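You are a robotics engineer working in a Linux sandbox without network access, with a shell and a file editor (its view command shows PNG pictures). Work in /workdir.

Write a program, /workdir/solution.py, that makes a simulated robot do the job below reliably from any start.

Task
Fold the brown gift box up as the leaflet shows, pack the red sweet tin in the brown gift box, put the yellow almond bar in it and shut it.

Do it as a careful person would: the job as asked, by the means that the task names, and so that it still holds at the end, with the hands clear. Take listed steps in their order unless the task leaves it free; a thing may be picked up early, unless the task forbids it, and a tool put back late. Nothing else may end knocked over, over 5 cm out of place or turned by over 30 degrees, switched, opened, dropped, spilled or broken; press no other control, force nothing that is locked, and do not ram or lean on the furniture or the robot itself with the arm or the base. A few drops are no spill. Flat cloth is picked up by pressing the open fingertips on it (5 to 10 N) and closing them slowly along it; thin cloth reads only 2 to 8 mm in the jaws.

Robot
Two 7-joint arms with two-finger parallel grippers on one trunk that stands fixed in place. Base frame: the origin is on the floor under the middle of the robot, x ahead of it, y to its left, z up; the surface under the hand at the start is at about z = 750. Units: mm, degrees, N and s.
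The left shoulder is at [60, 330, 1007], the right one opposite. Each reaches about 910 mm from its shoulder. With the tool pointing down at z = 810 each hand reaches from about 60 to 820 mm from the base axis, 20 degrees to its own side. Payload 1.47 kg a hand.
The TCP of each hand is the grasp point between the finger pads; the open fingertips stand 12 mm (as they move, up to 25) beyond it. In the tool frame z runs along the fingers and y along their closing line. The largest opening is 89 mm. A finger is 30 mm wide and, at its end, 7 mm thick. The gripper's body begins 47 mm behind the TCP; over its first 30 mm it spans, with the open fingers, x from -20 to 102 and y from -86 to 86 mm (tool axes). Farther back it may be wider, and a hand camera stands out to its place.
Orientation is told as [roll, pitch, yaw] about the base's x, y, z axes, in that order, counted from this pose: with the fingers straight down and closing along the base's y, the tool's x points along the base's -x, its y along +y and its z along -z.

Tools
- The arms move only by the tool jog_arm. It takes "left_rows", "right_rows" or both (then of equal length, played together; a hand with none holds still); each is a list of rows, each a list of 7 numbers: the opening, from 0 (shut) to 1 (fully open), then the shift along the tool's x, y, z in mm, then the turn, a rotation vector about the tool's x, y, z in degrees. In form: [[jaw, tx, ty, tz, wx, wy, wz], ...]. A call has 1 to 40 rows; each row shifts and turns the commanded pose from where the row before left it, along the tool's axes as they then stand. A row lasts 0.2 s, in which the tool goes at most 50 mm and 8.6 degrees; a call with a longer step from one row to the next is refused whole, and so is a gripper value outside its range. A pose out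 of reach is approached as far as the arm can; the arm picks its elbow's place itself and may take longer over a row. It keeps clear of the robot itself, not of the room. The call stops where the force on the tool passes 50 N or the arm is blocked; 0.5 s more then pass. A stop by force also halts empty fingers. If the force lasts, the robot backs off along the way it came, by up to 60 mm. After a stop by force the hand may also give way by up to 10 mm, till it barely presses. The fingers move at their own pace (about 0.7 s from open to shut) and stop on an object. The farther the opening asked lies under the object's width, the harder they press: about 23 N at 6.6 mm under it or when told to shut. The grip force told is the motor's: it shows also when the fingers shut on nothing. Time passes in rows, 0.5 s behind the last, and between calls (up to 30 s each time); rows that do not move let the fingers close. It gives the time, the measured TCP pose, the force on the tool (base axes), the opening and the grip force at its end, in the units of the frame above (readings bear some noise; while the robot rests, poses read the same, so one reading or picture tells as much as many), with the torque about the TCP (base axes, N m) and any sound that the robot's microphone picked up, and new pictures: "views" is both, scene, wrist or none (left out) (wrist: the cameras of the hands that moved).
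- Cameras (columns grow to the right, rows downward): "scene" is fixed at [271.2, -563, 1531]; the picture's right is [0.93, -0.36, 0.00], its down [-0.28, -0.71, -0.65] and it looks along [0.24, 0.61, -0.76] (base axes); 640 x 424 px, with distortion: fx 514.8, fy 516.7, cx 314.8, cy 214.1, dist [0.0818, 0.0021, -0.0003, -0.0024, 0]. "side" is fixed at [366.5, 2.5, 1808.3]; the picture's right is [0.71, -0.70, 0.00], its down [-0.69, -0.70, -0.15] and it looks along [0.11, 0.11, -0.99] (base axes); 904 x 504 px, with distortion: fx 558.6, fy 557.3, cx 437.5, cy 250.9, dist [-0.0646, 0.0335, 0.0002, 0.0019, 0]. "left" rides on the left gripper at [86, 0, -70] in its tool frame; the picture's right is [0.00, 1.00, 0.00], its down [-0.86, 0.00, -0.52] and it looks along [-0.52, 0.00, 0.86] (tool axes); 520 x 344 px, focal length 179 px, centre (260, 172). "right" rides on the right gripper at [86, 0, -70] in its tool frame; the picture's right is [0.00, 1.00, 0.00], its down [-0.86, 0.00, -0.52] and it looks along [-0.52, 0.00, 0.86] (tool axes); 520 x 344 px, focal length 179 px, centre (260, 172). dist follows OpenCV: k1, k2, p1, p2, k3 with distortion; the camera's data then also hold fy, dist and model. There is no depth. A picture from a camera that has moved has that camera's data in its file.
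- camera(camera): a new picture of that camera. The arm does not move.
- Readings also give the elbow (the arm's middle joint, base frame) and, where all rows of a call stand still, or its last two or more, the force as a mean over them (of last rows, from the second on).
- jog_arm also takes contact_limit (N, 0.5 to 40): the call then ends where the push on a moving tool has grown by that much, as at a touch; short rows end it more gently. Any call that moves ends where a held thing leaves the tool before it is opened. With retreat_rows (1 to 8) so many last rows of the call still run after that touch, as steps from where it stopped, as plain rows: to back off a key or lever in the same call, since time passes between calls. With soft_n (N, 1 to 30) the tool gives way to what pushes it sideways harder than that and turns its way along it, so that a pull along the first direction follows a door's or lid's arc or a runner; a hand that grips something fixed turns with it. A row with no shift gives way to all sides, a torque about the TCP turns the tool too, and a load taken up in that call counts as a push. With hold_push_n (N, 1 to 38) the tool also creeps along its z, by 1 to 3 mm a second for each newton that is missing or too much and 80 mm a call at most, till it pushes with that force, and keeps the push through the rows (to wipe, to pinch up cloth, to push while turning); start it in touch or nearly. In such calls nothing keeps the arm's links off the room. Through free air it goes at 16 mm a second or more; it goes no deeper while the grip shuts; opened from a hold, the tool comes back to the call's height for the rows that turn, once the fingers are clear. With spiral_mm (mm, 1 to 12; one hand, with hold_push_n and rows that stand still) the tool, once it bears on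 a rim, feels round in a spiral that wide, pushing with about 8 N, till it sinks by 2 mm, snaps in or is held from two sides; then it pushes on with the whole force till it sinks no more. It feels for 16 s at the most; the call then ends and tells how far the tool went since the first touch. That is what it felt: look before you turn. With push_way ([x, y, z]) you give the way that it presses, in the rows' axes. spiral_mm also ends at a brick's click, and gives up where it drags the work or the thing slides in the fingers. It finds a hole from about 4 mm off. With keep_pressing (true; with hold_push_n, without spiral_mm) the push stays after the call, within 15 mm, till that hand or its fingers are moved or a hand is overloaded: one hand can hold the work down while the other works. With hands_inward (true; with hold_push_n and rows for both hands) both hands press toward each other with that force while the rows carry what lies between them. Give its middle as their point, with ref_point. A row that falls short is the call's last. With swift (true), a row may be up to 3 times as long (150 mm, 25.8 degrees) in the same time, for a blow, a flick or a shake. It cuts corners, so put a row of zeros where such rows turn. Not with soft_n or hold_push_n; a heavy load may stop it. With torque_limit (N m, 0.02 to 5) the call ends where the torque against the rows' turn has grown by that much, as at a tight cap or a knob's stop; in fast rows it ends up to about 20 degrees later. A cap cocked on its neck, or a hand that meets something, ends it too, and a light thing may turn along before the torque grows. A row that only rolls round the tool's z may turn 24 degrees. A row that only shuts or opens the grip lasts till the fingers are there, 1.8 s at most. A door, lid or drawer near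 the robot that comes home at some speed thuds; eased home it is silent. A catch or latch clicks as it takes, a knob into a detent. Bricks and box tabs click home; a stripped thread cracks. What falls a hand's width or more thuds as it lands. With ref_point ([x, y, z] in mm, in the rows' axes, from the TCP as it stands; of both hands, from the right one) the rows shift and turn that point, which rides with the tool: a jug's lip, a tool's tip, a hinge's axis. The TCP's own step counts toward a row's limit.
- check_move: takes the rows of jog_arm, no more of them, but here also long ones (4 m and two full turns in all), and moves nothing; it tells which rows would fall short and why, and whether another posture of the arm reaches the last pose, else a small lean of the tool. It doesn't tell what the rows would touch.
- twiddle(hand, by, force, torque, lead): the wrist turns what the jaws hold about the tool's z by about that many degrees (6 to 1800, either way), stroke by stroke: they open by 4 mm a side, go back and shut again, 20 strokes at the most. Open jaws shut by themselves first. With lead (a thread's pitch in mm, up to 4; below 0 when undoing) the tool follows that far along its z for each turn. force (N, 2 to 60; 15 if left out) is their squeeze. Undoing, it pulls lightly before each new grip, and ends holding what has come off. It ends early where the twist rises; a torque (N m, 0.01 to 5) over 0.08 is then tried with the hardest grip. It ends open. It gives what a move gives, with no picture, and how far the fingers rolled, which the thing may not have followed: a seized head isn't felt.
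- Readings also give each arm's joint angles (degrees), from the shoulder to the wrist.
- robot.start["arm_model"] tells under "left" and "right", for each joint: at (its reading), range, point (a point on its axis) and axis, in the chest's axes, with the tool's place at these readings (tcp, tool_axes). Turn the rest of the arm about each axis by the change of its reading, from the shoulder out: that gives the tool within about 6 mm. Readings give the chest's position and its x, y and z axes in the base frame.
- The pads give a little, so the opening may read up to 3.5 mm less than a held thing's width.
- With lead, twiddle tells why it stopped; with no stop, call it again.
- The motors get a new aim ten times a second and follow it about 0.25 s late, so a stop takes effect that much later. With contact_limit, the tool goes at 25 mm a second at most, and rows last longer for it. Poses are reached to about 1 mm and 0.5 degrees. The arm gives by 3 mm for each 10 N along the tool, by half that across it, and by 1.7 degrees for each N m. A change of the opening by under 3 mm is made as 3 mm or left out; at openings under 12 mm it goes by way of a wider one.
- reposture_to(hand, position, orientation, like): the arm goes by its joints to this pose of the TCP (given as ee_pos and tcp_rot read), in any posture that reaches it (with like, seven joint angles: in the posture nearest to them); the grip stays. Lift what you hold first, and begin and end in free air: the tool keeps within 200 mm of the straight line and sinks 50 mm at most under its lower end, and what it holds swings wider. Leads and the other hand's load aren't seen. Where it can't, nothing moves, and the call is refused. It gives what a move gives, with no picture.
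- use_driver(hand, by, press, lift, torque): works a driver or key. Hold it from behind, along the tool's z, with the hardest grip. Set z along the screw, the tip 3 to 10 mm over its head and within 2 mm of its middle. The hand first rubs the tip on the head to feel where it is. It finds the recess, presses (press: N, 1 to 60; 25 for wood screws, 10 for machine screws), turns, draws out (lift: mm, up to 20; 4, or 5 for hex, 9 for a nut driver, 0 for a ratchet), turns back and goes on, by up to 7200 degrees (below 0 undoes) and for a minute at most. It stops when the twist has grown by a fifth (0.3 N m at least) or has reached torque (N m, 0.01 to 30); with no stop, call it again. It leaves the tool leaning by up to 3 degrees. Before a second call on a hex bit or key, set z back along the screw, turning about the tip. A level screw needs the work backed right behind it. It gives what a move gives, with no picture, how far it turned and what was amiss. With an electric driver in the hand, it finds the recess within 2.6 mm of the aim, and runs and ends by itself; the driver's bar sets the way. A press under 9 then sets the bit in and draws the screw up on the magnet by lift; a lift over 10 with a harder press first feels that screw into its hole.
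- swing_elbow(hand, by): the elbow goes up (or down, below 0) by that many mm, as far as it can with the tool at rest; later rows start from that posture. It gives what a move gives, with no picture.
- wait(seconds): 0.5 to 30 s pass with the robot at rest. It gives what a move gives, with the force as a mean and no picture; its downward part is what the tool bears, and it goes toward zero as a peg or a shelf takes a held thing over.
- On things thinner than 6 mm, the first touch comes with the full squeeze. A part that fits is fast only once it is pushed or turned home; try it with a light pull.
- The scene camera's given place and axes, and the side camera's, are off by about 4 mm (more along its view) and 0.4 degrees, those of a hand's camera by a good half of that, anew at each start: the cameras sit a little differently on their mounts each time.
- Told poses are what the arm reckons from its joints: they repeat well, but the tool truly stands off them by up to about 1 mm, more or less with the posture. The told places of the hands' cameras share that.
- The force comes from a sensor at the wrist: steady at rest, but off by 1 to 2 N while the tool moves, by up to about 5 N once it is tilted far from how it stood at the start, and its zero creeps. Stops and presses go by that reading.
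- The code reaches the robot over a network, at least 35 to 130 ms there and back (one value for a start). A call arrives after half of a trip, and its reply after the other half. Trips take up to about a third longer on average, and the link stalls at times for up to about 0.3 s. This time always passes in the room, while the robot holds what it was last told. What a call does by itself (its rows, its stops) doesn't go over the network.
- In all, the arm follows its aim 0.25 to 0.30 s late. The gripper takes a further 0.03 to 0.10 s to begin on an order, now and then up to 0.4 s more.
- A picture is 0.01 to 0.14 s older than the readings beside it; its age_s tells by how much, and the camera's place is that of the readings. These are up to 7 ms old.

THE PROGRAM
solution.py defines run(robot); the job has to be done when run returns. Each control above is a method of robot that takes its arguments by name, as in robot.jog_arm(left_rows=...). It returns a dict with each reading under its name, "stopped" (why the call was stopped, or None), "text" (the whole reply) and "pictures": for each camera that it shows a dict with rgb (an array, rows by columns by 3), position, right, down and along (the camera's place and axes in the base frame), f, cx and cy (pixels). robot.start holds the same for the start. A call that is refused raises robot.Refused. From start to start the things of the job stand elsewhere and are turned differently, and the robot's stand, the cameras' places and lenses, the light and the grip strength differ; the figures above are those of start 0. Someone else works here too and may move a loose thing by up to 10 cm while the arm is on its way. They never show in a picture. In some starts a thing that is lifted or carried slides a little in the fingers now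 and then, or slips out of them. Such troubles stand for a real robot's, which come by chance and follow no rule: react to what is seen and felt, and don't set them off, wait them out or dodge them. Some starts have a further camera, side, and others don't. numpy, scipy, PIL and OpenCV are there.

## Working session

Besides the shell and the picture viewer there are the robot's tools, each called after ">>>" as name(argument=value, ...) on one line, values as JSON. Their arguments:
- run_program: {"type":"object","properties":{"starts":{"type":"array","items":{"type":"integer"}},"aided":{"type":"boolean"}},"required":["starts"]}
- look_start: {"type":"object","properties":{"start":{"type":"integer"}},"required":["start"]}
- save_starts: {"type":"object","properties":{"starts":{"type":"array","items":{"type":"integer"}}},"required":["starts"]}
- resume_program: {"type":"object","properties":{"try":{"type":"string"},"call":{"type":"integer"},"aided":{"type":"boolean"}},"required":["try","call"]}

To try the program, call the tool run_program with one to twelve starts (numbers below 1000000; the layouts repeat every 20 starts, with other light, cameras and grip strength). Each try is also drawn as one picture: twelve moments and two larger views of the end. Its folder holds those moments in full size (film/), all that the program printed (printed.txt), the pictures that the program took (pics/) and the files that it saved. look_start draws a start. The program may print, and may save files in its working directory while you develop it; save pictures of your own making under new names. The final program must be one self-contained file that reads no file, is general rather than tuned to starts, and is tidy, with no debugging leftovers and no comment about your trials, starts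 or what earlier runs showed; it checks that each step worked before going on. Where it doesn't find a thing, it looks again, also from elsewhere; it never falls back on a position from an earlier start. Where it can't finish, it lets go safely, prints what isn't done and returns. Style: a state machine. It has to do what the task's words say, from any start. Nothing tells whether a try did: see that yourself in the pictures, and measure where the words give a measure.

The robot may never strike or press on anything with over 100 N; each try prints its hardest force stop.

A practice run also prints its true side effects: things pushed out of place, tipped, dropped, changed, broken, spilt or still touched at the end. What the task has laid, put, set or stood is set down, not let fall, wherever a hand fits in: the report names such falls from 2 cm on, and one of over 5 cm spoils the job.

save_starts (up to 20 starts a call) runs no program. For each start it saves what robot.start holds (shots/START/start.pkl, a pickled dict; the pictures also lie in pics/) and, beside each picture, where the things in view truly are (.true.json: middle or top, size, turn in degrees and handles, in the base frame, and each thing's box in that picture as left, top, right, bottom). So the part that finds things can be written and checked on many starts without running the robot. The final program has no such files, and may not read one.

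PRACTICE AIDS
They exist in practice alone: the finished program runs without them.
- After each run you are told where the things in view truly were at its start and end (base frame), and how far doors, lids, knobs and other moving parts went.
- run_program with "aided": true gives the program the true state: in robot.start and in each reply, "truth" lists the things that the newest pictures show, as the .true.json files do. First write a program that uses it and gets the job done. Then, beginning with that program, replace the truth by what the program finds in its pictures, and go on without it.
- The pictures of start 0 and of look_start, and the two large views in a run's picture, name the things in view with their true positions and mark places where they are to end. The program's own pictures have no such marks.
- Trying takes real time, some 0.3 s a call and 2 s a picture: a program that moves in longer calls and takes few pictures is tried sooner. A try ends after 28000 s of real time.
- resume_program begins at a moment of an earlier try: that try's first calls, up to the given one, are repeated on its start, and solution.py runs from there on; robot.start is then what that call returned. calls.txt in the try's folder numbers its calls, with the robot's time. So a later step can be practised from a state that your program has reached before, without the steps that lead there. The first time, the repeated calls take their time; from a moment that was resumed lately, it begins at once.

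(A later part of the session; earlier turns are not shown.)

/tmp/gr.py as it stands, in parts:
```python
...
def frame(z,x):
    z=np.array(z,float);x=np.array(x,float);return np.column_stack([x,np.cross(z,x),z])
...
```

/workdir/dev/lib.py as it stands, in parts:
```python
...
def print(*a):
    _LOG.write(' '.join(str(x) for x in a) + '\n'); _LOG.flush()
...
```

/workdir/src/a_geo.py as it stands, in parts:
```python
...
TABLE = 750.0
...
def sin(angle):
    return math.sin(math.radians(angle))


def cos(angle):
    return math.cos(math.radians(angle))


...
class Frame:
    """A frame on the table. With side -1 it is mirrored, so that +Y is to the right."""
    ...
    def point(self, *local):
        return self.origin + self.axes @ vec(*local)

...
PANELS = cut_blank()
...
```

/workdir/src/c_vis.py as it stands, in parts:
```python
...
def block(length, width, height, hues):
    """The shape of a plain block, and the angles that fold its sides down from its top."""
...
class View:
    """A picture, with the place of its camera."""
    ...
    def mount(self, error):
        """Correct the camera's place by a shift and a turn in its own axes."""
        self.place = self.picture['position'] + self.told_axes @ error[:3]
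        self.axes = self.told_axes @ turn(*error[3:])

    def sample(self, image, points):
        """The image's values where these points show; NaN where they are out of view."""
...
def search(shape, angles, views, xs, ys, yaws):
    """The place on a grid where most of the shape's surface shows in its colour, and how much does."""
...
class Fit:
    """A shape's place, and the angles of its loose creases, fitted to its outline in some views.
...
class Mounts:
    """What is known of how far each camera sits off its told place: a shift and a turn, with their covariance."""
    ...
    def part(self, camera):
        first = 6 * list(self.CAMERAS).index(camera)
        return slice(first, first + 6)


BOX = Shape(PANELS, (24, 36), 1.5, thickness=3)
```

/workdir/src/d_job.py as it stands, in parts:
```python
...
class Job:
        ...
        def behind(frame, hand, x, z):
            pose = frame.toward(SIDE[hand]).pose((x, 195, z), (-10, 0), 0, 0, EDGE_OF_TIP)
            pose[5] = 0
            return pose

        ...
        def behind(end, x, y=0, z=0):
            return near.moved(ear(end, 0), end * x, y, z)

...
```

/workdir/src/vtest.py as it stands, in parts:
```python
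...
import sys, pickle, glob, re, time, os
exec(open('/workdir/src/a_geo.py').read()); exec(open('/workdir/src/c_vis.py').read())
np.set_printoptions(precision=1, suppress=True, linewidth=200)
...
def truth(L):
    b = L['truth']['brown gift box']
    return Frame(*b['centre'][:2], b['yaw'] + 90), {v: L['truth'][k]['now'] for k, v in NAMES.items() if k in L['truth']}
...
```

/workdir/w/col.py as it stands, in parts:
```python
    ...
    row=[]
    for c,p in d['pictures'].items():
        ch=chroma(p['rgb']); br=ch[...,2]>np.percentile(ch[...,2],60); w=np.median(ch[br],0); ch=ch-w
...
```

```bash
cd /workdir; ls runs | wc -l; ls runs/036_start2; cat runs/036_start2/printed.txt | head; python3 - <<'E'
import pickle,glob,numpy as np
np.set_printoptions(precision=0,suppress=True,linewidth=200)
for d in sorted(glob.glob('runs/03[6-9]_start*')):
    prev={}
    for f in sorted(glob.glob(d+'/look*.pkl')):
        L=pickle.load(open(f,'rb'))
        for k,t in L['truth'].items():
            if 'now' in t or k=='brown gift box': continue
            c=np.array(t['centre'])
            if k in prev and np.linalg.norm(c-prev[k])>8 and not L['tag'].startswith(('holding','packed','in','shut')): print(d,f[-6:-4],L['tag'],k,prev[k],c)
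            prev[k]=c
E
cat runs/036_start2/log.txt | cut -c1-220
```

```text
62
calls.txt
film
film.png
joints.txt
log.txt
look01.pkl
look02.pkl
look03.pkl
look04.pkl
look05.pkl
look06.pkl
look07.pkl
look08.pkl
look09.pkl
look10.pkl
look11.pkl
look12.pkl
look13.pkl
look14.pkl
look15.pkl
look16.pkl
look17.pkl
look18.pkl
look19.pkl
look20.pkl
look21.pkl
look22.pkl
look23.pkl
look24.pkl
look25.pkl
look26.pkl
look27.pkl
look28.pkl
look29.pkl
look30.pkl
look31.pkl
look32.pkl
pics
printed.txt
solution.py
-- 0 get_ready
  ANG start n=3 t=0.0  [531, -23, 751] 1.0 0
-- 1 pull_to_edge
  ANG hover n=7 t=2.1  [531, -23, 751] 1.0 0
  ANG pushed n=15 t=8.9  [439, -24, 752] 0.0 0
-- 2 raise_front
  [20] front l err=[-0.5 -0.5  2.6] F=[-6.9  1.1  4.6] w=0.0
   bear 148.1 r=53
  [24] t=26.7 row 2 (right hand): the held thing left the tool; the comma 
  ANG front done n=28 t=27.6 front=75 Lfear=-5 Rfear=-5 [444, -21, 751] -2.0 0
-- 3 raise_back
  ANG half back n=45 t=53.2 back=36 front=75? Lfear=-5? Lwing=9 Rfear=-4 [442, -26, 752] -2.0 0
   bear 145.7 r=52
   bear 148.7 r=52
   bear 151.6 r=52
   bear 154.9 r=52
   bear 160.6 r=51
  ANG back done n=59 t=71.9 back=95? front=62? Lbear=-39 Lfear=-5? Lwing=8 Rbear=-39 Rfear=-4 [441, -25, 752] -2.0 0
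-- 4 fold_ears
  [61] grip r err=[-0.1 -0.1  0.5] F=[ 0.2  0.9 -0.1] w=2.9
  ANG held n=64 t=78.3 back=92 front=90 Lbear=-39? Lfear=-4 Lwing=8? Rbear=-39 Rfear=-4 [441, -28, 752] -2.0 0
  ANG  n=66 t=83.5 back=91 front=90 Lbear=-38 Lfear=168 Lwing=8 Rbear=-39 Rfear=-4 [441, -27, 752] -2.0 0
  ANG  n=69 t=94.0 back=82 front=90 Lbear=154 Lfear=90 Lwing=10 Rbear=-39? Rfear=-4 [441, -28, 752] -2.0 0
  ANG ears n=73 t=96.8 back=82 front=90 Lbear=86 Lfear=90 Lwing=10 Rbear=-39? Rfear=-4 [441, -27, 752] -2.0 0
-- 5 change_hands
  ANG changed n=78 t=99.4 back=82? front=76 Lbear=86 Lfear=90 Lwing=10 Rbear=-39? Rfear=-4 [441, -27, 751] -2.0 0
-- 6 fold_ears
  [80] grip l err=[-0.2  0.5  0.6] F=[-0.6 -1.   1.4] w=2.9
  ANG held n=83 t=106.7 back=82 front=90 Lbear=86 Lfear=90 Lwing=10 Rbear=-39? Rfear=-4 [440, -26, 752] -2.0 0
  ANG  n=85 t=111.2 back=83 front=90 Lbear=86 Lfear=90 Lwing=10 Rbear=-38 Rfear=164 [439, -27, 752] -2.0 0
  ANG  n=88 t=120.2 back=82 front=90 Lbear=86 Lfear=90 Lwing=10? Rbear=157 Rfear=85 [440, -26, 752] -2.0 0
  ANG ears n=92 t=122.8 back=82 front=90 Lbear=86 Lfear=90 Lwing=10? Rbear=85 Rfear=85 [440, -26, 752] -2.0 0
-- 7 roll_side
  ANG flap down n=100 t=130.6 back=82 front=80 Lbear=85 Lfear=90 Linner=2? Lwing=10? Rbear=85 Rfear=85 Rinner=6 Router=18 Rtop=7 [439, -26, 752] -2.0 0
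  ANG raised n=102 t=135.5 back=82 front=87 Lbear=85 Lfear=90 Linner=2? Lwing=10? Rbear=90 Rfear=90 Rinner=6 Router=90 Rtop=7 [437, -24, 752] -2.0 0
  [104] t=139.8 row 9 (right hand): the held thing left the tool; the comma 
  ANG dip n=108 t=140.6 back=85 front=87 Lbear=85 Lfear=90 Linner=2? Lwing=10? Rbear=89 Rfear=90 Rinner=70 Router=89 Rtop=90 [436, -25, 752] -2.0 1
-- 8 seat_side
  [109] squeeze r err=[ 1.2 -3.7 -0.9] F=[ 3.   4.7 -2.1] w=9.2
  ANG  n=109 t=142.2 back=85 front=89 Lbear=85 Lfear=90 Linner=2? Lwing=10? Rbear=90 Rfear=90 Rinner=110 Router=90 Rtop=70 [435, -22, 753] -2.0 1
  [114] t=150.2  ['heard: click, click']
  [114] seat r err=[-2.4 -1.9 10.5] F=[-5.2  4.4 23.3] w=14.4
  ANG  n=114 t=150.2 back=86 front=88 Lbear=85 Lfear=90 Linner=2? Lwing=10? Rbear=91 Rfear=90 Rinner=92 Router=90 Rtop=88 [437, -24, 752] -2.0 0
  ANG seated n=118 t=151.4 back=88 front=88 Lbear=85 Lfear=90 Linner=2? Lwing=10? Rbear=90 Rfear=90 Rinner=92 Router=90 Rtop=87 [436, -25, 752] -2.0 0
-- 9 change_hands
  ANG changed n=123 t=154.8 back=88 front=88 Lbear=85? Lfear=90 Linner=2? Lwing=10 Rbear=90 Rfear=90 Rinner=92 Router=90 Rtop=87 [436, -25, 751] -2.0 0
-- 10 roll_side(True)
  [125] grip r err=[ 0.7 -0.4  0.5] F=[-0.1  0.5  1. ] w=2.9
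  ANG flap down n=132 t=167.7 back=88 front=90 Lbear=85 Lfear=90 Linner=6 Lwing=10? Louter=19 Ltop=7 Rbear=90 Rfear=90 Rinner=92 Router=90 Rtop=87 [437, -25, 752] -2.0 0
  ANG raised n=134 t=172.3 back=88 front=90 Lbear=90 Lfear=90 Linner=5 Lwing=9 Louter=90 Ltop=6 Rbear=90 Rfear=90 Rinner=92 Router=90 Rtop=87 [435, -28, 752] -2.0 0
  ANG dip n=139 t=177.1 back=88 front=90 Lbear=90 Lfear=90 Linner=60 Lwing=9 Louter=90 Ltop=99 Rbear=90? Rfear=90 Rinner=92 Router=90 Rtop=87 [435, -27, 752] -2.0 0
-- 11 seat_side
  [140] squeeze l err=[ 0.8  3.7 -0.6] F=[1.6 3.1 1.8] w=9.2
  ANG  n=140 t=178.7 back=88 front=90 Lbear=90 Lfear=90 Linner=110 Lwing=9 Louter=90 Ltop=71 Rbear=90 Rfear=90 Rinner=92 Router=90 Rtop=87 [434, -30, 752] -2.0 0
  [142] t=182.0  ['heard: click, click']
  [145] seat l err=[-1.8  2.2 10.6] F=[-4.2  4.7 23.6] w=14.4
  ANG  n=145 t=186.3 back=89 front=90 Lbear=90 Lfear=90 Linner=88 Lwing=9 Louter=90 Ltop=91 Rbear=90? Rfear=90 Rinner=92 Router=90 Rtop=87 [435, -28, 752] -2.0 0
  ANG seated n=149 t=187.5 back=89? front=90 Lbear=90 Lfear=90 Linner=88 Lwing=9 Louter=90 Ltop=91 Rbear=90 Rfear=90 Rinner=92 Router=90 Rtop=87 [434, -27, 752] -2.0 0
-- 12 fold_lid_flaps
  ANG flaps n=154 t=190.5 back=89 front=90 Lbear=90 Lfear=90 Linner=88 Lwing=9 Louter=90 Ltop=91 Rbear=90? Rfear=90 Rinner=92? Router=90? Rtop=87 [434, -27, 751] -2.0 0
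  [156] lid l err=[0.4 0.1 0.8] F=[-0.3 -2.   0.2] w=3.1
  ANG  n=157 t=202.6 back=90 front=90 Lbear=90 Lfear=90 Linner=88 Louter=90 Ltop=91 Rbear=90? Rfear=90? Rinner=92? Router=90? Rtop=87 tuck=119 [434, -25, 752] -2.0 0
  ANG tuck n=162 t=208.1 back=90 front=90? Lbear=90 Lfear=90 Linner=88 Louter=90 Ltop=91 Rbear=90 Rfear=90? Rinner=92? Router=90? Rtop=87 tuck=61 [433, -26, 752] -2.0 0
  [164] wing r err=[ 0.9 -1.1  1.2] F=[0.3 4.  0.2] w=6.5
  ANG  n=164 t=213.5 back=90 front=90? Lbear=90 Lfear=90 Linner=88 Louter=90 Ltop=91 Rbear=90 Rfear=90? Rinner=92 Rwing=172 Router=90 Rtop=87 tuck=61 [434, -23, 752] -3.0 0
  [168] wing l err=[0.8 1.3 0.4] F=[-0.8  0.7  0.1] w=7.2
  ANG  n=168 t=221.8 back=90 front=90? Lbear=90 Lfear=90? Linner=88 Lwing=172 Louter=90 Ltop=91 Rbear=90 Rfear=90 Rinner=92 Rwing=172 Router=90 Rtop=87 tuck=61 [432, -23, 752] -2.0 0
  ANG  n=169 t=225.3 back=90? front=90? Lbear=90 Lfear=90? Linner=88 Lwing=172 Louter=90 Ltop=91 Rbear=90 Rfear=90? Rinner=92 Rwing=172 Router=90 Rtop=87 tuck=61 [432, -23, 752] -2.0 0
  ANG flaps done n=174 t=230.2 back=90? front=90? Lbear=90 Lfear=90 Linner=88 Lwing=100 Louter=90 Ltop=91 Rbear=90 Rfear=90 Rinner=92 Rwing=103 Router=90 Rtop=87 tuck=61? [445, -22, 751] -4.0 0
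-- 13 pack("red sweet tin", 1, 56, (8, 16))
  ANG over red sweet tin n=176 t=232.7 back=90? front=90? Lbear=90 Lfear=90 Linner=88 Lwing=100 Louter=90 Ltop=91 Rbear=90 Rfear=90 Rinner=92 Rwing=103 Router=90 Rtop=87 tuck=61? [445, -22, 751] -4.0 0
  ANG at red sweet tin n=178 t=234.8 back=90? front=90? Lbear=90 Lfear=90 Linner=88 Lwing=100 Louter=90 Ltop=91 Rbear=90 Rfear=90 Rinner=92 Rwing=103 Router=90 Rtop=87 tuck=61? [445, -22, 751] -4.0 0
  [180] grasp l err=[0.4 0.3 1. ] F=[0.1 0.  0.1] w=55.9
  ANG holding red sweet tin n=184 t=244.8 back=90 front=90 Lbear=90 Lfear=90 Linner=88 Lwing=100 Louter=90 Ltop=91 Rbear=90? Rfear=90? Rinner=92? Rwing=103 Router=90? Rtop=87 tuck=61 [445, -22, 751] -4.0 0
    [-1. 15. 83.] 176.0 0
  [184] holding l err=[ 0.6 -1.1 -0.6] F=[-0.4  0.1 -0.5] w=55.9
  [186] t=247.5 row 1 (left hand): the force on the tool changed by as much 
  [186] placed l err=[0. 0. 0.] F=[-0.7 -0.3  1.1] w=55.9
  ANG packed n=194 t=254.4 back=90? front=90? Lbear=90 Lfear=90 Linner=88 Lwing=100 Louter=90 Ltop=91 Rbear=90 Rfear=90 Rinner=92 Rwing=103 Router=90 Rtop=87 tuck=61? [445, -22, 751] -4.0 0
    [459.0, 22.0, 763.0] 171.0 [10.9 44.9 13. ]
-- 14 pack("yellow almond bar", -1, 44, (2, 23))
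  ANG over yellow almond bar n=196 t=255.9 back=90? front=90? Lbear=90 Lfear=90 Linner=88 Lwing=100 Louter=90 Ltop=91 Rbear=90 Rfear=90 Rinner=92 Rwing=103 Router=90 Rtop=87 tuck=61? [445, -22, 751] -4.0 0
  ANG at yellow almond bar n=198 t=257.2 back=90? front=90? Lbear=90 Lfear=90 Linner=88 Lwing=100 Louter=90 Ltop=91 Rbear=90 Rfear=90 Rinner=92 Rwing=103 Router=90 Rtop=87 tuck=61? [445, -22, 751] -4.0 0
  [200] grasp r err=[-0.5  0.5 -0.6] F=[ 0.3 -0.4  0.5] w=43.9
  ANG holding yellow almond bar n=204 t=266.8 back=90 front=90 Lbear=90? Lfear=90? Linner=88? Lwing=100 Louter=90? Ltop=91 Rbear=90 Rfear=90 Rinner=92 Rwing=103 Router=90 Rtop=87 tuck=61 [445, -22, 751] -4.0 0
    [-6.5 21.5 84. ] -4.0 0
  [204] holding r err=[-0.1  1.1 -0.2] F=[ 0.2 -0.6  0. ] w=43.9
  [206] t=269.7 row 1 (right hand): the force on the tool changed by as muc 
  [206] placed r err=[0. 0. 0.] F=[ 0.2 -0.4  0.2] w=43.9
  ANG packed n=212 t=273.5 back=90? front=90? Lbear=90 Lfear=90 Linner=88 Lwing=100 Louter=90 Ltop=91 Rbear=90 Rfear=90 Rinner=92 Rwing=103 Router=90 Rtop=87 tuck=61? [445, -22, 751] -4.0 0
    [447.0, -44.0, 762.0] -4.0 [ 3.5 21.8 12. ]
-- 15 shut
  [216] corner r err=[-1.1  0.4  0.7] F=[-2.7 -0.8  3.5] w=35.5
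  ANG  n=216 t=282.6 back=90 front=90 Lbear=90 Lfear=90 Linner=86 Lwing=100 Louter=90 Ltop=94 lid=67 Rbear=90? Rfear=90 Rinner=92? Rwing=103 Router=90? Rtop=87 tuck=112 [445, -22, 751] -4.0 0
  ANG in n=221 t=286.0 back=90? front=89 Lbear=90 Lfear=90 Linner=85 Lwing=100 Louter=90 Ltop=94 lid=70 Rbear=90? Rfear=90 Rinner=92? Rwing=103 Router=90? Rtop=87 tuck=102 [445, -22, 751] -4.0 0
  [222] down r err=[0.7 0.3 1.6] F=[ 0.9 -0.6  3. ] w=40.4
  ANG  n=222 t=287.6 back=90? front=89 Lbear=90 Lfear=90 Linner=85 Lwing=100 Louter=90 Ltop=94 lid=87 Rbear=90? Rfear=90 Rinner=92? Rwing=103 Router=90? Rtop=87 tuck=92 [445, -22, 751] -4.0 0
  [223] pressed r err=[ 0.9 -0.2  3.2] F=[1.9 0.4 7.1] w=40.4
  ANG  n=223 t=289.2 back=90? front=89 Lbear=90 Lfear=90 Linner=85 Lwing=100 Louter=90 Ltop=94 lid=91 Rbear=90? Rfear=90 Rinner=92? Rwing=103 Router=90? Rtop=87 tuck=89 [445, -22, 751] -4.0 0
  ANG shut n=229 t=296.0 back=90? front=89? Lbear=90 Lfear=90 Linner=85 Lwing=100 Louter=90 Ltop=94 lid=91? Rbear=90 Rfear=90 Rinner=92 Rwing=103 Router=90 Rtop=87 tuck=89? [445, -22, 751] -4.0 0
  ANG end n=232 t=296.0 back=90? front=89? Lbear=90 Lfear=90 Linner=85 Lwing=100 Louter=90 Ltop=94 lid=91? Rbear=90 Rfear=90 Rinner=92 Rwing=103 Router=90 Rtop=87 tuck=89? [445, -22, 751] -4.0 0Traceback (most recent call last):
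  File "<stdin>", line 9, in <module>
KeyError: 'centre'
```

```bash
cd /workdir; cat > src/c_eyes.py <<'E'


class Eyes:
    """Takes pictures and finds things in them."""

    def __init__(self, robot):
        self.robot, self.mounts, self.whites = robot, Mounts(), {}
        self.cameras = list(robot.start['pictures'])
        self.views = [self.view(camera, picture) for camera, picture in robot.start['pictures'].items()]

    def view(self, camera, picture):
        view = View(camera, picture, self.whites.get(camera))
        view.mount(self.mounts.errors[self.mounts.part(camera)])
        self.whites[camera] = view.white
        return view

    def look(self, *cameras):
        self.views = [self.view(camera, self.robot.camera(camera=camera)['pictures'][camera])
                      for camera in cameras or self.cameras]

    def table_edge(self, behind):
        """A frame on the table's front edge, straight in front of a point; X leads onto the table."""
        xs, ys = np.arange(behind[0] - 300, behind[0] - 90), np.arange(-400.0, 401, 8)
        best = (0, None)
        for yaw in np.arange(-15, 15.1, 0.75):
            points = np.stack(np.broadcast_arrays(xs[:, None] - ys * sin(yaw), behind[1] + ys * cos(yaw), TABLE), -1)
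            rise = np.zeros(len(xs) - 4)
            for view in self.views:
                light = view.sample(view.light, points)
                rise += np.nansum(np.clip(light[4:] - light[:-4], -0.12, 0.12) * (light[4:] > -0.8), 1)
            if rise.max() > best[0]:
                best = rise.max(), Frame(xs[rise.argmax() + 2], behind[1], yaw)
        return best[1] if best[0] > 5 else None

    def find(self, shape, angles, loose, around, radius, swing, least):
        """The best fit of a shape within a radius and a swing of yaw around a frame, if enough of its outline shows."""
        steps = np.arange(-radius, radius + 1, shape.grain)
        yaws = around.yaw + np.arange(-swing, swing + 1, shape.grain / 2)
        starts = around, search(shape, angles, self.views, around.origin[0] + steps, around.origin[1] + steps, yaws)[1]
        fit = max((Fit(shape, self.views, start, angles, loose, self.mounts) for start in starts), key=lambda f: f.matched)
        if fit.matched < least:
            return None
        if shape is BOX and fit.share > 0.6:
            self.mounts = fit.mounts
        return fit
E
cat > src/stest.py <<'E'
"""offline test of the finders on the saved starts"""
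import sys, pickle, json, time, os
exec(open('/workdir/src/a_geo.py').read()); exec(open('/workdir/src/c_vis.py').read()); exec(open('/workdir/src/c_eyes.py').read())
np.set_printoptions(precision=1, suppress=True, linewidth=200)
EDGES = [300,349,348,396,342,303,302,351,397,350,330,300,298,294,348,406,395,398,346,300]
BOX.grain = 12
TIN = block(92, 56, 20, (-2, 20)); BAR = block(110, 44, 18, (22, 46)); TIN[0].grain = BAR[0].grain = 10
class R: pass
for s in range(20):
    r = R(); r.start = pickle.load(open(f'/workdir/shots/{s}/start.pkl', 'rb'))
    T = {t['name']: t for c in ('scene', 'side', 'left', 'right') if os.path.exists(f'/workdir/shots/{s}/pics/000_{c}.true.json') for t in json.load(open(f'/workdir/shots/{s}/pics/000_{c}.true.json'))['things']}
    cams = list(r.start['pictures'])
    if not os.environ.get('SIDE'): r.start['pictures'].pop('side', None)
    t0 = time.time(); eyes = Eyes(r)
    f = eyes.find(BOX, {}, {}, Frame(550, 0, 0), 250, 60, 100); b = T['brown gift box']
    out = f'{s} {len(cams)} box {np.r_[f.frame.origin[:2] - b["centre"][:2], f.frame.yaw - b["yaw"] - 90]} {f.matched} {f.share:.2f} {time.time() - t0:.1f}s'
    e = eyes.table_edge(f.frame.origin)
    out += f' | edge {e.origin[0] - EDGES[s]:.0f} {e.yaw:.1f}'
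    for name, (shape, angles) in (('red sweet tin', TIN), ('yellow almond bar', BAR)):
        t0 = time.time(); g = eyes.find(shape, angles, {}, Frame(550, 0, 0), 500, 90, 10); t = T[name]
        out += f' | {np.r_[g.frame.origin[:2] - t["centre"][:2], (g.frame.yaw - t["yaw"] + 90) % 180 - 90]} {g.matched} {g.share:.2f} {time.time() - t0:.1f}s' if g else ' | none'
    print(out, flush=True)
E
cd src; python3 stest.py
```

```text
0 4 box [-0.4 -0.9 -0. ] 838 0.94 2.0s | edge 1 0.0 | [ 0.1  1.  -3.9] 182 0.52 2.5s | [-41.  142.3   2.6] 64 0.20 2.4s
1 4 box [-0.9  1.4  0.4] 794 0.94 1.9s | edge -2 0.0 | [-0.9  3.7  0.1] 211 0.69 2.6s | [-58.3 179.6   1.7] 60 0.18 2.6s
2 4 box [ 2.3  0.3 -0.4] 847 0.96 2.1s | edge 3 0.0 | [ 3.6  1.4 -7.7] 202 0.63 2.7s | [ 24.6 184.7   3.9] 75 0.25 2.6s
3 4 box [ 5.4 -1.5  0.1] 804 0.94 2.1s | edge 7 0.0 | [ 3.8 -0.4 -2. ] 200 0.63 2.9s | [-11.6 141.9  -1.6] 78 0.25 2.9s
4 4 box [ 2.9 -3.  -0.4] 827 0.95 2.2s | edge 9 0.0 | [ 2.3 -0.9 -2.9] 227 0.68 3.0s | [  4.2 141.5  -1. ] 42 0.13 2.9s
5 4 box [1.4 2.8 0.2] 846 0.96 2.0s | edge -2 0.0 | [1.1 4.2 0.8] 244 0.72 2.5s | [ 54.9 221.9  89.9] 85 0.27 2.5s
6 4 box [-1.  -1.4 -0. ] 826 0.95 1.9s | edge -3 0.0 | [ 1.  -0.3 19.5] 124 0.37 2.8s | [-53.8 156.2  12.9] 87 0.25 2.6s
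7 4 box [ 3.4  4.5 -0.1] 721 0.83 2.0s | edge -1 0.0 | [ 4.9  5.7 -3.2] 233 0.75 2.7s | [-135.7  259.7   -6.4] 130 0.38 2.6s
8 4 box [ 2.5 -1.6 -0.2] 844 0.95 1.8s | edge 2 0.0 | [2.4 0.4 0. ] 171 0.54 2.3s | [ -9.5 165.6   4.3] 57 0.18 2.5s
9 4 box [ 1.6 -0.2 -0.5] 830 0.95 2.0s | edge -0 0.0 | [ 1.7  1.5 -2.4] 210 0.65 2.5s | [ 18.6 213.3   1.6] 61 0.19 2.4s
10 4 box [ 1.1 -1.6  0.4] 855 0.95 1.9s | edge 21 0.0 | [  1.3  -0.3 -10.2] 149 0.48 2.4s | [-24.8 157.3  -6.1] 84 0.26 2.4s
11 4 box [2.  0.2 0.3] 870 0.96 2.0s | edge 3 0.0 | [  3.1   0.2 -14.1] 181 0.53 2.9s | [ 25.4 155.1  -5.7] 80 0.26 2.8s
12 4 box [ 1.2 -0.6  0.2] 822 0.95 2.0s | edge 4 0.0 | [ 1.8  0.9 -0.5] 238 0.70 2.6s | [-10.8 207.    1.3] 27 0.08 2.7s
13 4 box [ 4.2 -2.1 -0.3] 881 0.97 2.0s | edge 10 0.0 | [ 4.2  0.4 19.6] 121 0.36 2.7s | [ 20.1 170.9  -7.9] 121 0.39 2.6s
14 4 box [ 1.6  1.1 -0.2] 632 0.91 1.9s | edge 4 0.0 | [1.2 2.2 0.9] 169 0.73 2.3s | [153.  177.1 -59.1] 71 0.24 2.4s
15 4 box [-0.6  1.1 -0.3] 853 0.97 2.2s | edge -9 0.0 | [ 0.4  3.1 -2.2] 244 0.70 2.7s | [-30.1 238.3  -3.9] 20 0.06 2.7s
16 4 box [ 1.  -2.4 -0.2] 843 0.96 2.0s | edge 6 0.0 | [ 1.3 -0.6 -5.5] 174 0.61 2.4s | [-57.8 189.7 -88.7] 72 0.22 2.4s
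17 4 box [ 2.3 -1.  -0.1] 816 0.96 1.8s | edge 3 0.0 | [ 3.5  2.1 -4.9] 147 0.62 2.4s | [-10.4 151.2  -5.9] 106 0.34 2.4s
18 4 box [ 2.6 -3.9 -0.1] 829 0.95 2.0s | edge 5 0.0 | [ 2.1 -1.  -6.7] 199 0.64 2.6s | [-99.  168.1  -2.5] 67 0.22 2.7s
19 4 box [ 0.7  0.6 -0. ] 860 0.97 2.1s | edge 1 0.0 | [-0.1  2.6  1.9] 240 0.72 2.6s | [-85.  174.8   8.9] 75 0.22 2.7s
```

```bash
cd /workdir; python3 - <<'E'
import pickle,numpy as np,cv2
ims=[]
for s in (2,8,15):
    for k in (22,23,26,27):
        L=pickle.load(open(f'runs/036_start{s}/look{k}.pkl','rb'))
        ims.append(list(L['pics'].values())[0]['rgb'][...,::-1])
cv2.imwrite('w/items.png',cv2.resize(np.vstack([np.hstack(ims[i:i+4]) for i in range(0,12,4)]),None,fx=.9,fy=.9,interpolation=cv2.INTER_AREA))
E
```

```text
(no output)
```

View /workdir/w/items.png

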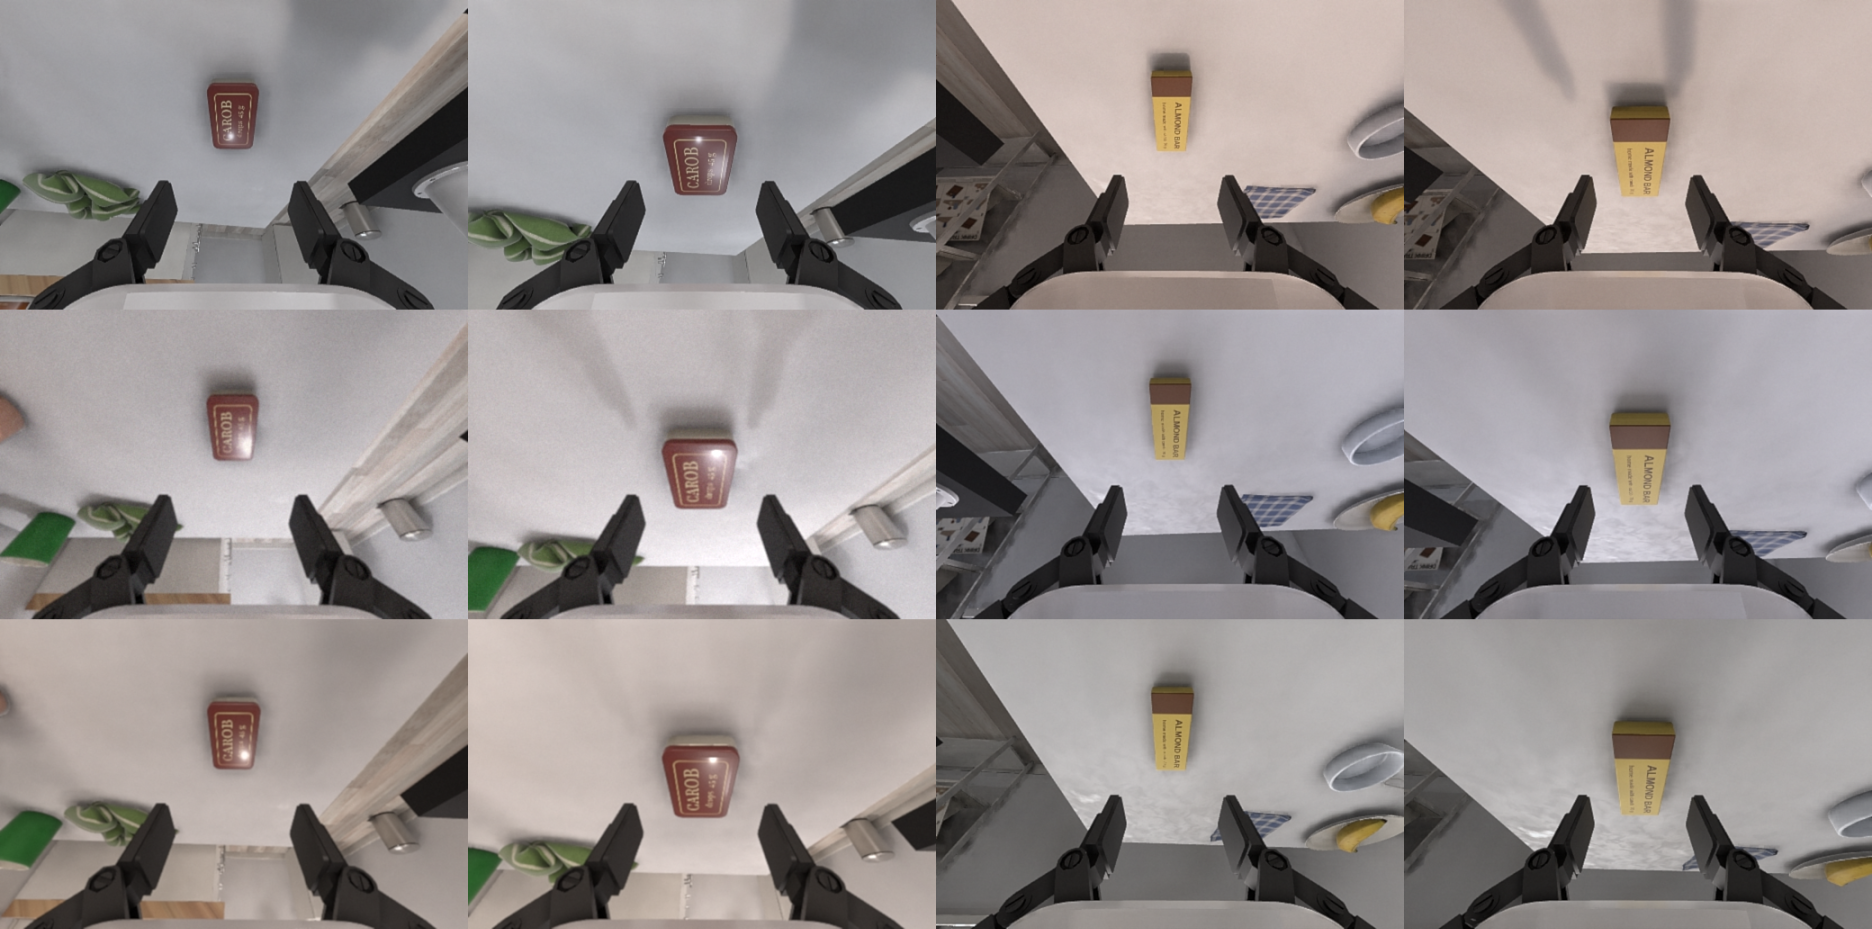

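```bash
cd /workdir/src; cat > /tmp/col.py <<'E'
import sys, pickle, json, time, os
exec(open('/workdir/src/a_geo.py').read()); exec(open('/workdir/src/c_vis.py').read())
np.set_printoptions(precision=2, suppress=True, linewidth=200)
S = {}
for s in range(20):
    st = pickle.load(open(f'/workdir/shots/{s}/start.pkl', 'rb'))
    for c, p in st['pictures'].items():
        T = {t['name']: t for t in json.load(open(f'/workdir/shots/{s}/pics/000_{c}.true.json'))['things']}
        v = View(c, p)
        for name, n2, xs, ys, z in (('brown gift box', 'card', (-40, 40), (-150, 150), 3), ('red sweet tin', 'tin', (-30, 30), (-15, 15), 20), ('yellow almond bar', 'bar-', (-48, -36), (-10, 10), 18), ('yellow almond bar', 'bar0', (-15, 15), (-12, 12), 18), ('yellow almond bar', 'bar+', (36, 48), (-10, 10), 18)):
            if name not in T: continue
            t = T[name]; F = Frame(*t['centre'][:2], t['yaw'] + (90 if n2 == 'card' else 0))
            P = np.array([F.point(x, y, z) for x in np.linspace(*xs, 9) for y in np.linspace(*ys, 9)])
            h, k, l = v.sample(v.hue, P), v.sample(v.colour, P), v.sample(v.light, P)
            if np.isnan(h).any() or np.median(k) < .25: continue
            S.setdefault((n2, c if c in ('scene', 'side') else 'hand'), []).append([np.median(h), np.median(k), np.median(l)])
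for k, r in sorted(S.items()):
    r = np.array(r); print(k, len(r), 'hue', np.percentile(r[:, 0], [0, 10, 50, 90, 100]), 'col', np.percentile(r[:, 1], [0, 10, 50, 90, 100]), 'light', np.percentile(r[:, 2], [0, 50, 100]))
print(T['red sweet tin'], T['yellow almond bar'])
E
python3 /tmp/col.py
```

```text
('bar+', 'hand') 36 hue [37.69 37.85 38.87 39.37 39.59] col [0.57 0.61 0.86 0.96 0.99] light [-0.86 -0.65 -0.37]
('bar+', 'scene') 17 hue [36.99 37.26 38.39 39.44 39.68] col [0.28 0.41 0.67 1.01 1.04] light [-0.85 -0.5  -0.2 ]
('bar+', 'side') 19 hue [37.39 38.54 38.96 39.26 39.59] col [0.33 0.76 0.91 0.96 1.02] light [-0.92 -0.73 -0.28]
('bar-', 'hand') 39 hue [19.82 21.71 24.82 26.52 27.98] col [0.32 0.37 0.64 0.83 0.94] light [-1.52 -1.17 -0.52]
('bar-', 'scene') 16 hue [24.06 24.3  31.   38.84 39.27] col [0.29 0.36 0.61 0.95 1.01] light [-1.47 -0.79 -0.35]
('bar-', 'side') 17 hue [22.69 23.46 24.5  25.18 25.81] col [0.58 0.6  0.7  0.79 0.86] light [-1.51 -1.28 -1.  ]
('bar0', 'hand') 40 hue [37.57 37.79 38.95 39.42 43.62] col [0.49 0.62 0.87 0.98 0.99] light [-0.88 -0.67 -0.27]
('bar0', 'scene') 18 hue [34.72 36.54 38.58 39.31 39.65] col [0.46 0.51 0.67 1.03 1.05] light [-0.87 -0.56 -0.27]
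('bar0', 'side') 17 hue [37.08 38.25 38.94 39.23 39.31] col [0.57 0.81 0.92 0.97 1.02] light [-0.96 -0.79 -0.61]
('card', 'hand') 39 hue [29.89 31.24 31.46 31.69 31.72] col [0.47 0.48 0.49 0.51 0.53] light [-0.82 -0.76 -0.58]
('card', 'scene') 20 hue [31.02 31.21 31.43 31.63 31.74] col [0.48 0.48 0.49 0.52 0.53] light [-0.82 -0.75 -0.68]
('card', 'side') 20 hue [30.   31.17 31.46 31.62 31.67] col [0.46 0.48 0.49 0.51 0.52] light [-0.8  -0.75 -0.7 ]
('tin', 'hand') 37 hue [ 6.73  9.76 11.69 13.07 14.52] col [0.51 0.57 0.63 0.68 0.74] light [-1.3  -1.09 -0.84]
('tin', 'scene') 19 hue [ 4.65  8.79 10.21 12.01 12.64] col [0.37 0.55 0.66 0.77 0.81] light [-1.34 -1.15 -0.6 ]
('tin', 'side') 17 hue [ 6.08  8.86 10.25 11.89 13.12] col [0.47 0.57 0.63 0.71 0.73] light [-1.41 -1.18 -0.92]
{'name': 'red sweet tin', 'centre': [501.0, 312.0, 760.0], 'size': [92.0, 56.0, 20.0], 'yaw': -116.0, 'tilt': 0, 'foot_top_z': [750.0, 770.0], 'box': [421, 134, 444, 167]} {'name': 'yellow almond bar', 'centre': [497.0, -305.0, 759.0], 'size': [110.0, 44.0, 18.0], 'yaw': -99.0, 'tilt': 0, 'foot_top_z': [750.0, 768.0], 'box': [499, 360, 515, 380]}
```

```bash
cd /workdir/src; cat > /tmp/ang.py <<'E'
import sys; sys.argv=['x']; __name__='x'
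exec(open('/workdir/src/vtest.py').read())
WANT={'front done':['front'],'half back':['back',('wing',1),('wing',-1)],'back done':['back','front',('wing',1),('wing',-1)],'ears':['back',('front ear',1),('back ear',1),('front ear',-1),('back ear',-1)],'flaps':['back','lid','tuck',('wing',1),('wing',-1)],'tuck':['tuck'],'packed':['lid','tuck',('wing',1),('wing',-1)],'in':['lid','tuck'],'shut':['lid']}
rows={}
for n in '0,1,2,3,4,5,6,7,8,15'.split(','):
    white={}; mounts=Mounts()
    for f in sorted(glob.glob(f'/workdir/runs/036_start{n}/look*.pkl')):
        L=pickle.load(open(f,'rb')); F,A=truth(L)
        views=[View(c,p,white.get(c)) for c,p in L['pics'].items()]
        for v in views: white[v.camera]=v.white
        angles=dict(L['angles']); flat=L['tag'] in ('start','hover','pushed')
        loose={k:1 if flat or k[0] in ('outer','top','inner') else 10 for k in PANELS if k!='floor'}
        for k in A:
            if k[0] in ('back ear','outer','top','inner') and k not in angles: angles[k]=A[k]
        fit=Fit(BOX,views,F,angles,loose,mounts)
        if fit.share>.6: mounts=fit.mounts
        if L['tag'] in WANT:
            rows.setdefault(f[-6:-4]+L['tag'],[]).append(n+': '+' '.join(f"{fit.angles[k]:.0f}/{A[k]:.0f}~{fit.doubt[k]:.0f}" for k in WANT[L['tag']]))
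for k,r in rows.items(): print(k,WANT[k[2:]]); print('   ',' | '.join(r))
E
python3 /tmp/ang.py
```

```text
04front done ['front']
    0: 76/76~1 | 1: 76/75~1 | 2: 76/75~1 | 3: 75/74~1 | 4: 80/79~1 | 5: 80/79~1 | 6: 77/76~1 | 7: 77/76~1 | 8: 75/74~1 | 15: 78/78~1
05half back ['back', ('wing', 1), ('wing', -1)]
    0: 36/34~2 -2/0~2 10/10~2 | 1: 36/37~1 -1/0~2 8/9~2 | 2: 36/36~1 7/9~2 -1/0~2 | 3: 37/36~2 10/10~2 -2/0~2 | 4: 35/34~2 11/12~2 -1/0~2 | 5: 37/36~1 -2/0~2 9/8~1 | 6: 36/35~1 -1/0~2 10/10~1 | 7: 36/36~2 9/9~2 -1/0~2 | 8: 37/36~2 -2/0~2 10/11~2 | 15: 36/36~2 10/11~1 -1/0~2
06back done ['back', 'front', ('wing', 1), ('wing', -1)]
    0: 97/96~1 61/61~1 -1/0~2 2/8~6 | 1: 93/95~1 59/60~1 4/0~1 10/8~2 | 2: 95/95~1 61/62~1 6/8~2 1/0~1 | 3: 96/96~1 61/72~2 7/8~2 2/0~1 | 4: 95/96~1 64/62~2 8/10~3 2/0~1 | 5: 95/95~1 63/63~1 1/0~2 9/9~2 | 6: 96/96~1 60/61~1 2/0~1 8/8~2 | 7: 97/96~1 61/62~1 6/8~2 -0/0~1 | 8: 96/95~1 60/60~1 1/0~1 7/8~2 | 15: 95/95~1 61/63~1 9/9~3 1/0~2
08ears ['back', ('front ear', 1), ('back ear', 1), ('front ear', -1), ('back ear', -1)]
    0: 82/82~1 2/-3~3 -38/-39~10 88/86~10 84/84~8 | 1: 81/82~1 -3/-4~2 -37/-38~2 88/84~10 85/87~8 | 2: 83/82~1 88/90~10 83/86~9 -3/-4~2 -39/-39~2 | 3: 85/83~1 88/86~10 83/83~9 -3/-1~3 -39/-39~4 | 4: 83/83~1 88/87~10 83/84~9 0/-7~2 -38/-39~10 | 5: 83/83~1 -6/-9~6 -37/-38~10 88/86~10 84/84~8 | 6: 82/82~1 -2/-4~3 -39/-40~2 88/86~10 84/85~8 | 7: 83/83~1 88/87~10 83/84~7 -3/-5~3 -39/-39~3 | 8: 82/82~1 -0/-2~2 -39/-39~2 88/86~10 84/87~8 | 15: 80/82~1 89/87~8 85/85~9 0/-6~10 -35/-37~2
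11ears ['back', ('front ear', 1), ('back ear', 1), ('front ear', -1), ('back ear', -1)]
    0: 83/82~1 88/86~10 82/84~8 90/86~9 84/84~9 | 1: 83/82~1 88/86~10 82/84~10 90/84~9 84/86~9 | 2: 82/82~1 90/90~9 84/86~6 88/85~10 83/85~8 | 3: 83/83~1 89/86~9 84/83~5 88/86~10 84/84~9 | 4: 83/83~1 90/86~9 85/84~9 88/90~10 85/86~8 | 5: 83/83~1 88/86~10 82/84~9 90/86~9 85/84~9 | 7: 82/82~1 89/87~9 81/84~7 87/85~8 83/86~9 | 8: 83/83~1 88/87~10 82/83~10 90/86~10 84/87~8 | 15: 81/83~1 89/87~9 85/85~9 88/86~9 83/86~9
19flaps ['back', 'lid', 'tuck', ('wing', 1), ('wing', -1)]
    0: 87/88~1 1/-0~2 -1/0~2 -1/0~2 20/18~1 | 1: 87/89~1 3/0~2 1/0~2 3/0~2 10/8~2 | 2: 86/89~1 5/0~2 -0/0~2 10/9~2 3/0~1 | 3: 84/88~2 5/-1~2 -0/0~10 1/80~10 4/0~2 | 4: 88/88~1 0/-1~2 -3/0~2 16/80~2 -2/0~2 | 5: 86/84~2 3/-0~3 -1/0~10 1/0~3 9/9~3 | 7: 83/88~2 6/-1~2 0/0~2 2/80~10 6/0~3 | 8: 87/89~1 4/1~2 -0/0~2 2/0~2 12/10~2 | 15: 84/89~1 8/0~2 -3/0~3 13/10~2 5/0~2
20tuck ['tuck']
    0: 60/61~1 | 1: 62/63~1 | 2: 59/61~1 | 3: 61/1~8 | 4: 59/63~1 | 5: 58/62~1 | 7: 57/60~1 | 8: 58/62~1 | 15: 62/62~1
25packed ['lid', 'tuck', ('wing', 1), ('wing', -1)]
    1: -1/-1~2 64/63~3 95/103~10 94/100~9 | 2: -1/-1~3 61/61~4 95/100~10 97/103~9 | 4: -1/0~2 63/63~3 95/102~10 95/2~9 | 7: -2/2~3 61/59~3 80/80~3 95/0~10 | 8: -2/-1~3 61/62~3 95/103~10 96/100~9 | 15: -0/-1~2 61/62~3 95/100~10 95/103~9
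29packed ['lid', 'tuck', ('wing', 1), ('wing', -1)]
    1: -0/-1~2 63/63~2 98/103~9 99/100~9 | 2: -1/-1~2 62/61~3 98/100~9 98/103~9 | 4: 0/0~10 63/63~10 95/102~10 95/2~10 | 7: 2/2~2 60/59~3 80/80~3 95/0~10 | 8: -2/-1~2 62/62~2 99/103~9 99/100~9 | 15: -0/-1~2 63/62~3 98/100~9 98/103~9
30in ['lid', 'tuck']
    1: 69/69~1 100/103~1 | 2: 69/70~1 99/102~1 | 8: 70/70~1 99/103~1 | 15: 69/71~1 100/102~1
31shut ['lid']
    1: 84/91~1 | 2: 84/91~1 | 8: 84/91~1 | 15: 85/91~1
```

```bash
cd /workdir; df -h . | tail -1; du -sh runs; cat src/mock.py; cat dev/logs.sh; cp -r src bak/src_ctx6
```

```text
/dev/vda        252G  2.6G   79G   4% /
1.2G	runs
"""offline clearance + reach check of solution.py: python3 mock.py layout [limit] [regex]"""
import sys, os, json, re, inspect, numpy as np, cv2
os.chdir('/tmp'); sys.path.insert(0, '/workdir')
import solution as S
from scipy.spatial.transform import Rotation
def boxes(op):
    t = S.finger_reach(op); o = op / 2; B = []
    for s in (1, -1):
        for d in range(0, 60, 6):
            y1 = o + 7 + .55 * (d + 3); y0 = o if d < 45 else min(o, 12)
            B.append(('fing', (-16, min(s * y0, s * y1), t - d - 6), (16, max(s * y0, s * y1), t - d)))
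    w = max(52, o + 42)
    B += [('link', (-20, -w, -62), (20, w, t - 58)), ('body', (-30, -50, -100), (30, 50, -47)), ('body', (-37, -50, -152), (37, 50, -100)), ('bbox', (-56, -19, -120), (-30, 19, -82)), ('cam', (76, -13, -98), (108, 13, -66)),
          ('strut', (37, -7, -128), (60, 7, -105)), ('strut', (58, -7, -112), (80, 7, -88)), ('wrist', (-38, -38, -280), (38, 38, -152)), ('wrist', (-50, -50, -370), (50, 50, -280))]
    return [b[0] for b in B], np.array([b[1] for b in B], float), np.array([b[2] for b in B], float)
def corners(lo, hi):
    g = np.array([[a, b, c] for a in (0, .5, 1) for b in (0, .5, 1) for c in (0, .5, 1)])
    return (lo[:, None] + g[None] * (hi - lo)[:, None]).reshape(-1, 3)
def sdf(P, lo, hi):
    q = np.abs(P[:, None] - (lo + hi)[None] / 2) - (hi - lo)[None] / 2
    return np.linalg.norm(np.maximum(q, 0), axis=2) + np.minimum(q.max(2), 0)
def samples(poly):
    pts = []
    for a, b in zip(poly, np.roll(poly, -1, 0)):
        n = int(np.linalg.norm(b - a) / 5) + 1; pts.append(a + (b - a) * np.arange(n)[:, None] / n)
    e = np.vstack(pts); c = poly.mean(0)
    return np.vstack([e] + [c + (e[::2] - c) * k for k in (.85, .65, .45, .25)])
class Mock:
    class Refused(Exception): pass
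    def __init__(s, n, limit):
        s.T = {t['name']: t for t in json.load(open(f'/workdir/shots/{n}/pics/000_scene.true.json'))['things']}
        for c in ('left', 'right', 'side'):
            f = f'/workdir/shots/{n}/pics/000_{c}.true.json'
            if os.path.exists(f): s.T.update({t['name']: t for t in json.load(open(f))['things']})
        s.n = n; s.limit = limit; s.t = 0; s.cache = None; s.out = []
        s.p = {h: np.array([400., 220 * v, 1080]) for h, v in S.SIDE.items()}; s.R = {h: np.diag([-1., 1, -1]) for h in S.SIDE}; s.op = {h: 88.8 for h in S.SIDE}
        s.start = s.reply()
    def reply(s):
        r = {'stopped': None, 'text': '', 'clock': round(s.t, 1), 'truth': [t for k, t in s.T.items() if 'now' not in t], 'pictures': {c: {} for c in ('left', 'right', 'scene', 'side')}}
        for h in S.SIDE:
            r.update({h + '_ee_pos': s.p[h], h + '_tcp_rot': Rotation.from_matrix(s.R[h] @ np.diag([-1., 1, -1])).as_euler('xyz', degrees=True), h + '_force': [0, 0, 0], h + '_gripper_width': s.op[h], h + '_joint angles': [0] * 5 + [50, -100]})
        return r
    def camera(s, camera): return s.reply()
    def wait(s, seconds): s.t += seconds; return s.reply()
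    def world(s):
        job = s.job; key = (str(job.angles), tuple(job.box.origin))
        if s.cache is None or s.cache[0] != key:
            P, N = [], []
            for k, poly in S.fold_blank(job.angles).items():
                q = samples(poly) @ job.box.toward(1).axes.T + job.box.origin; P.append(q); N += [k if isinstance(k, str) else k[0] + '+-'[k[1] < 0]] * len(q)
            for name, (l, w, hgt) in (('red sweet tin', (92, 56, 20)), ('yellow almond bar', (110, 44, 18))):
                t = s.T[name]; F = S.Frame(*t['centre'][:2], t['yaw'])
                q = samples(np.array([F.point(a * l / 2, b * w / 2, hgt - 1.5) for a, b in ((1, 1), (1, -1), (-1, -1), (-1, 1))])); P.append(q); N += [name[-3:]] * len(q)
            s.cache = key, np.vstack(P), np.array(N)
        return s.cache[1:]
    def jog_arm(s, **kw):
        st = [f for f in inspect.stack() if f.filename.endswith('solution.py')]
        fr = [f for f in st if type(f.frame.f_locals.get('self')).__name__ == 'Job']; s.job = fr[0].frame.f_locals['self']
        where = f'{fr[-1].function}:{fr[0].lineno}' + ('F' if kw.get('swift') else '')
        if fr[0].function == 'bear_down': s.p[fr[0].frame.f_locals['side'].hand][2] -= 2
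        rows = {h: kw[h + '_rows'] for h in S.SIDE if h + '_rows' in kw}; worst = {}
        def see(key, d, i):
            if d < worst.get(key, (1e9,))[0]: worst[key] = (d, i)
        n = len(next(iter(rows.values()))); s.t += .2 * n + .6
        P, N = s.world()
        for i in range(n):
            for h in rows:
                r = np.array(rows[h][i]); assert np.linalg.norm(r[1:4]) <= (150 if kw.get('swift') else 50) and np.linalg.norm(r[4:]) <= (25.8 if kw.get('swift') else 8.6), (where, r)
            steps = {h: (s.R[h] @ np.array(rows[h][i][1:4]), Rotation.from_rotvec(np.array(rows[h][i][4:]) / 2, degrees=True).as_matrix()) for h in rows}
            for half in (0, 1):
                for h in rows: s.p[h] = s.p[h] + steps[h][0] / 2; s.R[h] = s.R[h] @ steps[h][1]; s.op[h] = rows[h][i][0] * 88.8
                G = {h: boxes(s.op[h]) for h in S.SIDE}
                for h in rows:
                    names, lo, hi = G[h]; R, p = s.R[h], s.p[h]
                    W = p - 326 * R[:, 2] - np.array([60, 330 * S.SIDE[h], 1007]); ax = W @ R[:, 2]; rad = np.sqrt(W @ W - ax * ax)
                    see((h[0], 'reach', ''), 640 - np.hypot(ax, rad - 76), i)
                    C = corners(lo, hi) @ R.T + p; on = C[:, 0] > S.EDGES[s.n]
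                    if on.any(): k = np.argmin(np.where(on, C[:, 2], 1e9)); see((h[0], names[k // 27], 'table'), C[k, 2] - 750, i)
                    if FAST: continue
                    Q = (P - p) @ R; m = (np.abs(Q[:, :2]).max(1) < 125) & (Q[:, 2] < 40)
                    if m.any():
                        D = sdf(Q[m], lo, hi) - 1.5; d = D.min(1)
                        for nm in set(N[m][d < s.limit]):
                            k = np.argmin(np.where(N[m] == nm, d, 1e9)); see((h[0], names[D[k].argmin()], nm), d[k], i)
                    o = 'left' if h == 'right' else 'right'; D = sdf((C - s.p[o]) @ s.R[o], *G[o][1:]); k = np.unravel_index(D.argmin(), D.shape)
                    see((h[0], names[k[0] // 27], 'other ' + G[o][0][k[1]]), D.min() - 15, i)
        bad = [f'{k[0]}.{k[1]}~{k[2]}:{d:.0f}@{i + 1}' for k, (d, i) in sorted(worst.items(), key=lambda e: e[1]) if d < s.limit and (not FAST or k[1] == 'reach')]
        if bad: s.out.append(f'{where} ({n}) ' + ' '.join(bad))
        if fr[0].function == 'pull_to_edge' and 'hold_push_n' in kw and n > 3 and np.abs(np.array(rows['left'])[:, 1:4]).sum() > 5:
            b = s.T['brown gift box']; s.T['brown gift box'] = dict(b, centre=[S.EDGES[s.n] + 95, b['centre'][1], 751], yaw=-90)
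        if fr[0].function in ('seat_side', 'jaws') and 'hold_push_n' in kw: s.job.arms.clicks += 1
        if hasattr(s.job, 'mock_box'): s.T['brown gift box'] = dict(s.T['brown gift box'], centre=[*s.job.mock_box, 751], yaw=-90)
        return s.reply()
FAST = sys.argv[1] == 'all'
for n in range(20) if FAST else [int(sys.argv[1])]:
    m = Mock(n, float(sys.argv[2]) if len(sys.argv) > 2 else 6); S.TRUTH.clear(); S.run(m)
    for l in dict.fromkeys(m.out):
        if len(sys.argv) < 4 or re.search(sys.argv[3], l): print(n, l)
print('time', round(m.t), [l for l in open('/tmp/log.txt') if 'TROUBLE' in l])
#!/bin/bash
cd /workdir; N=$(ls -d runs/* | tail -1 | sed 's/_start.*//'); date +%T
for D in ${N}_start*; do echo == $D; cat $D/log.txt | grep -E "${2:-.}" | cut -c1-${1:-210}; tail -4 $D/printed.txt; done
```

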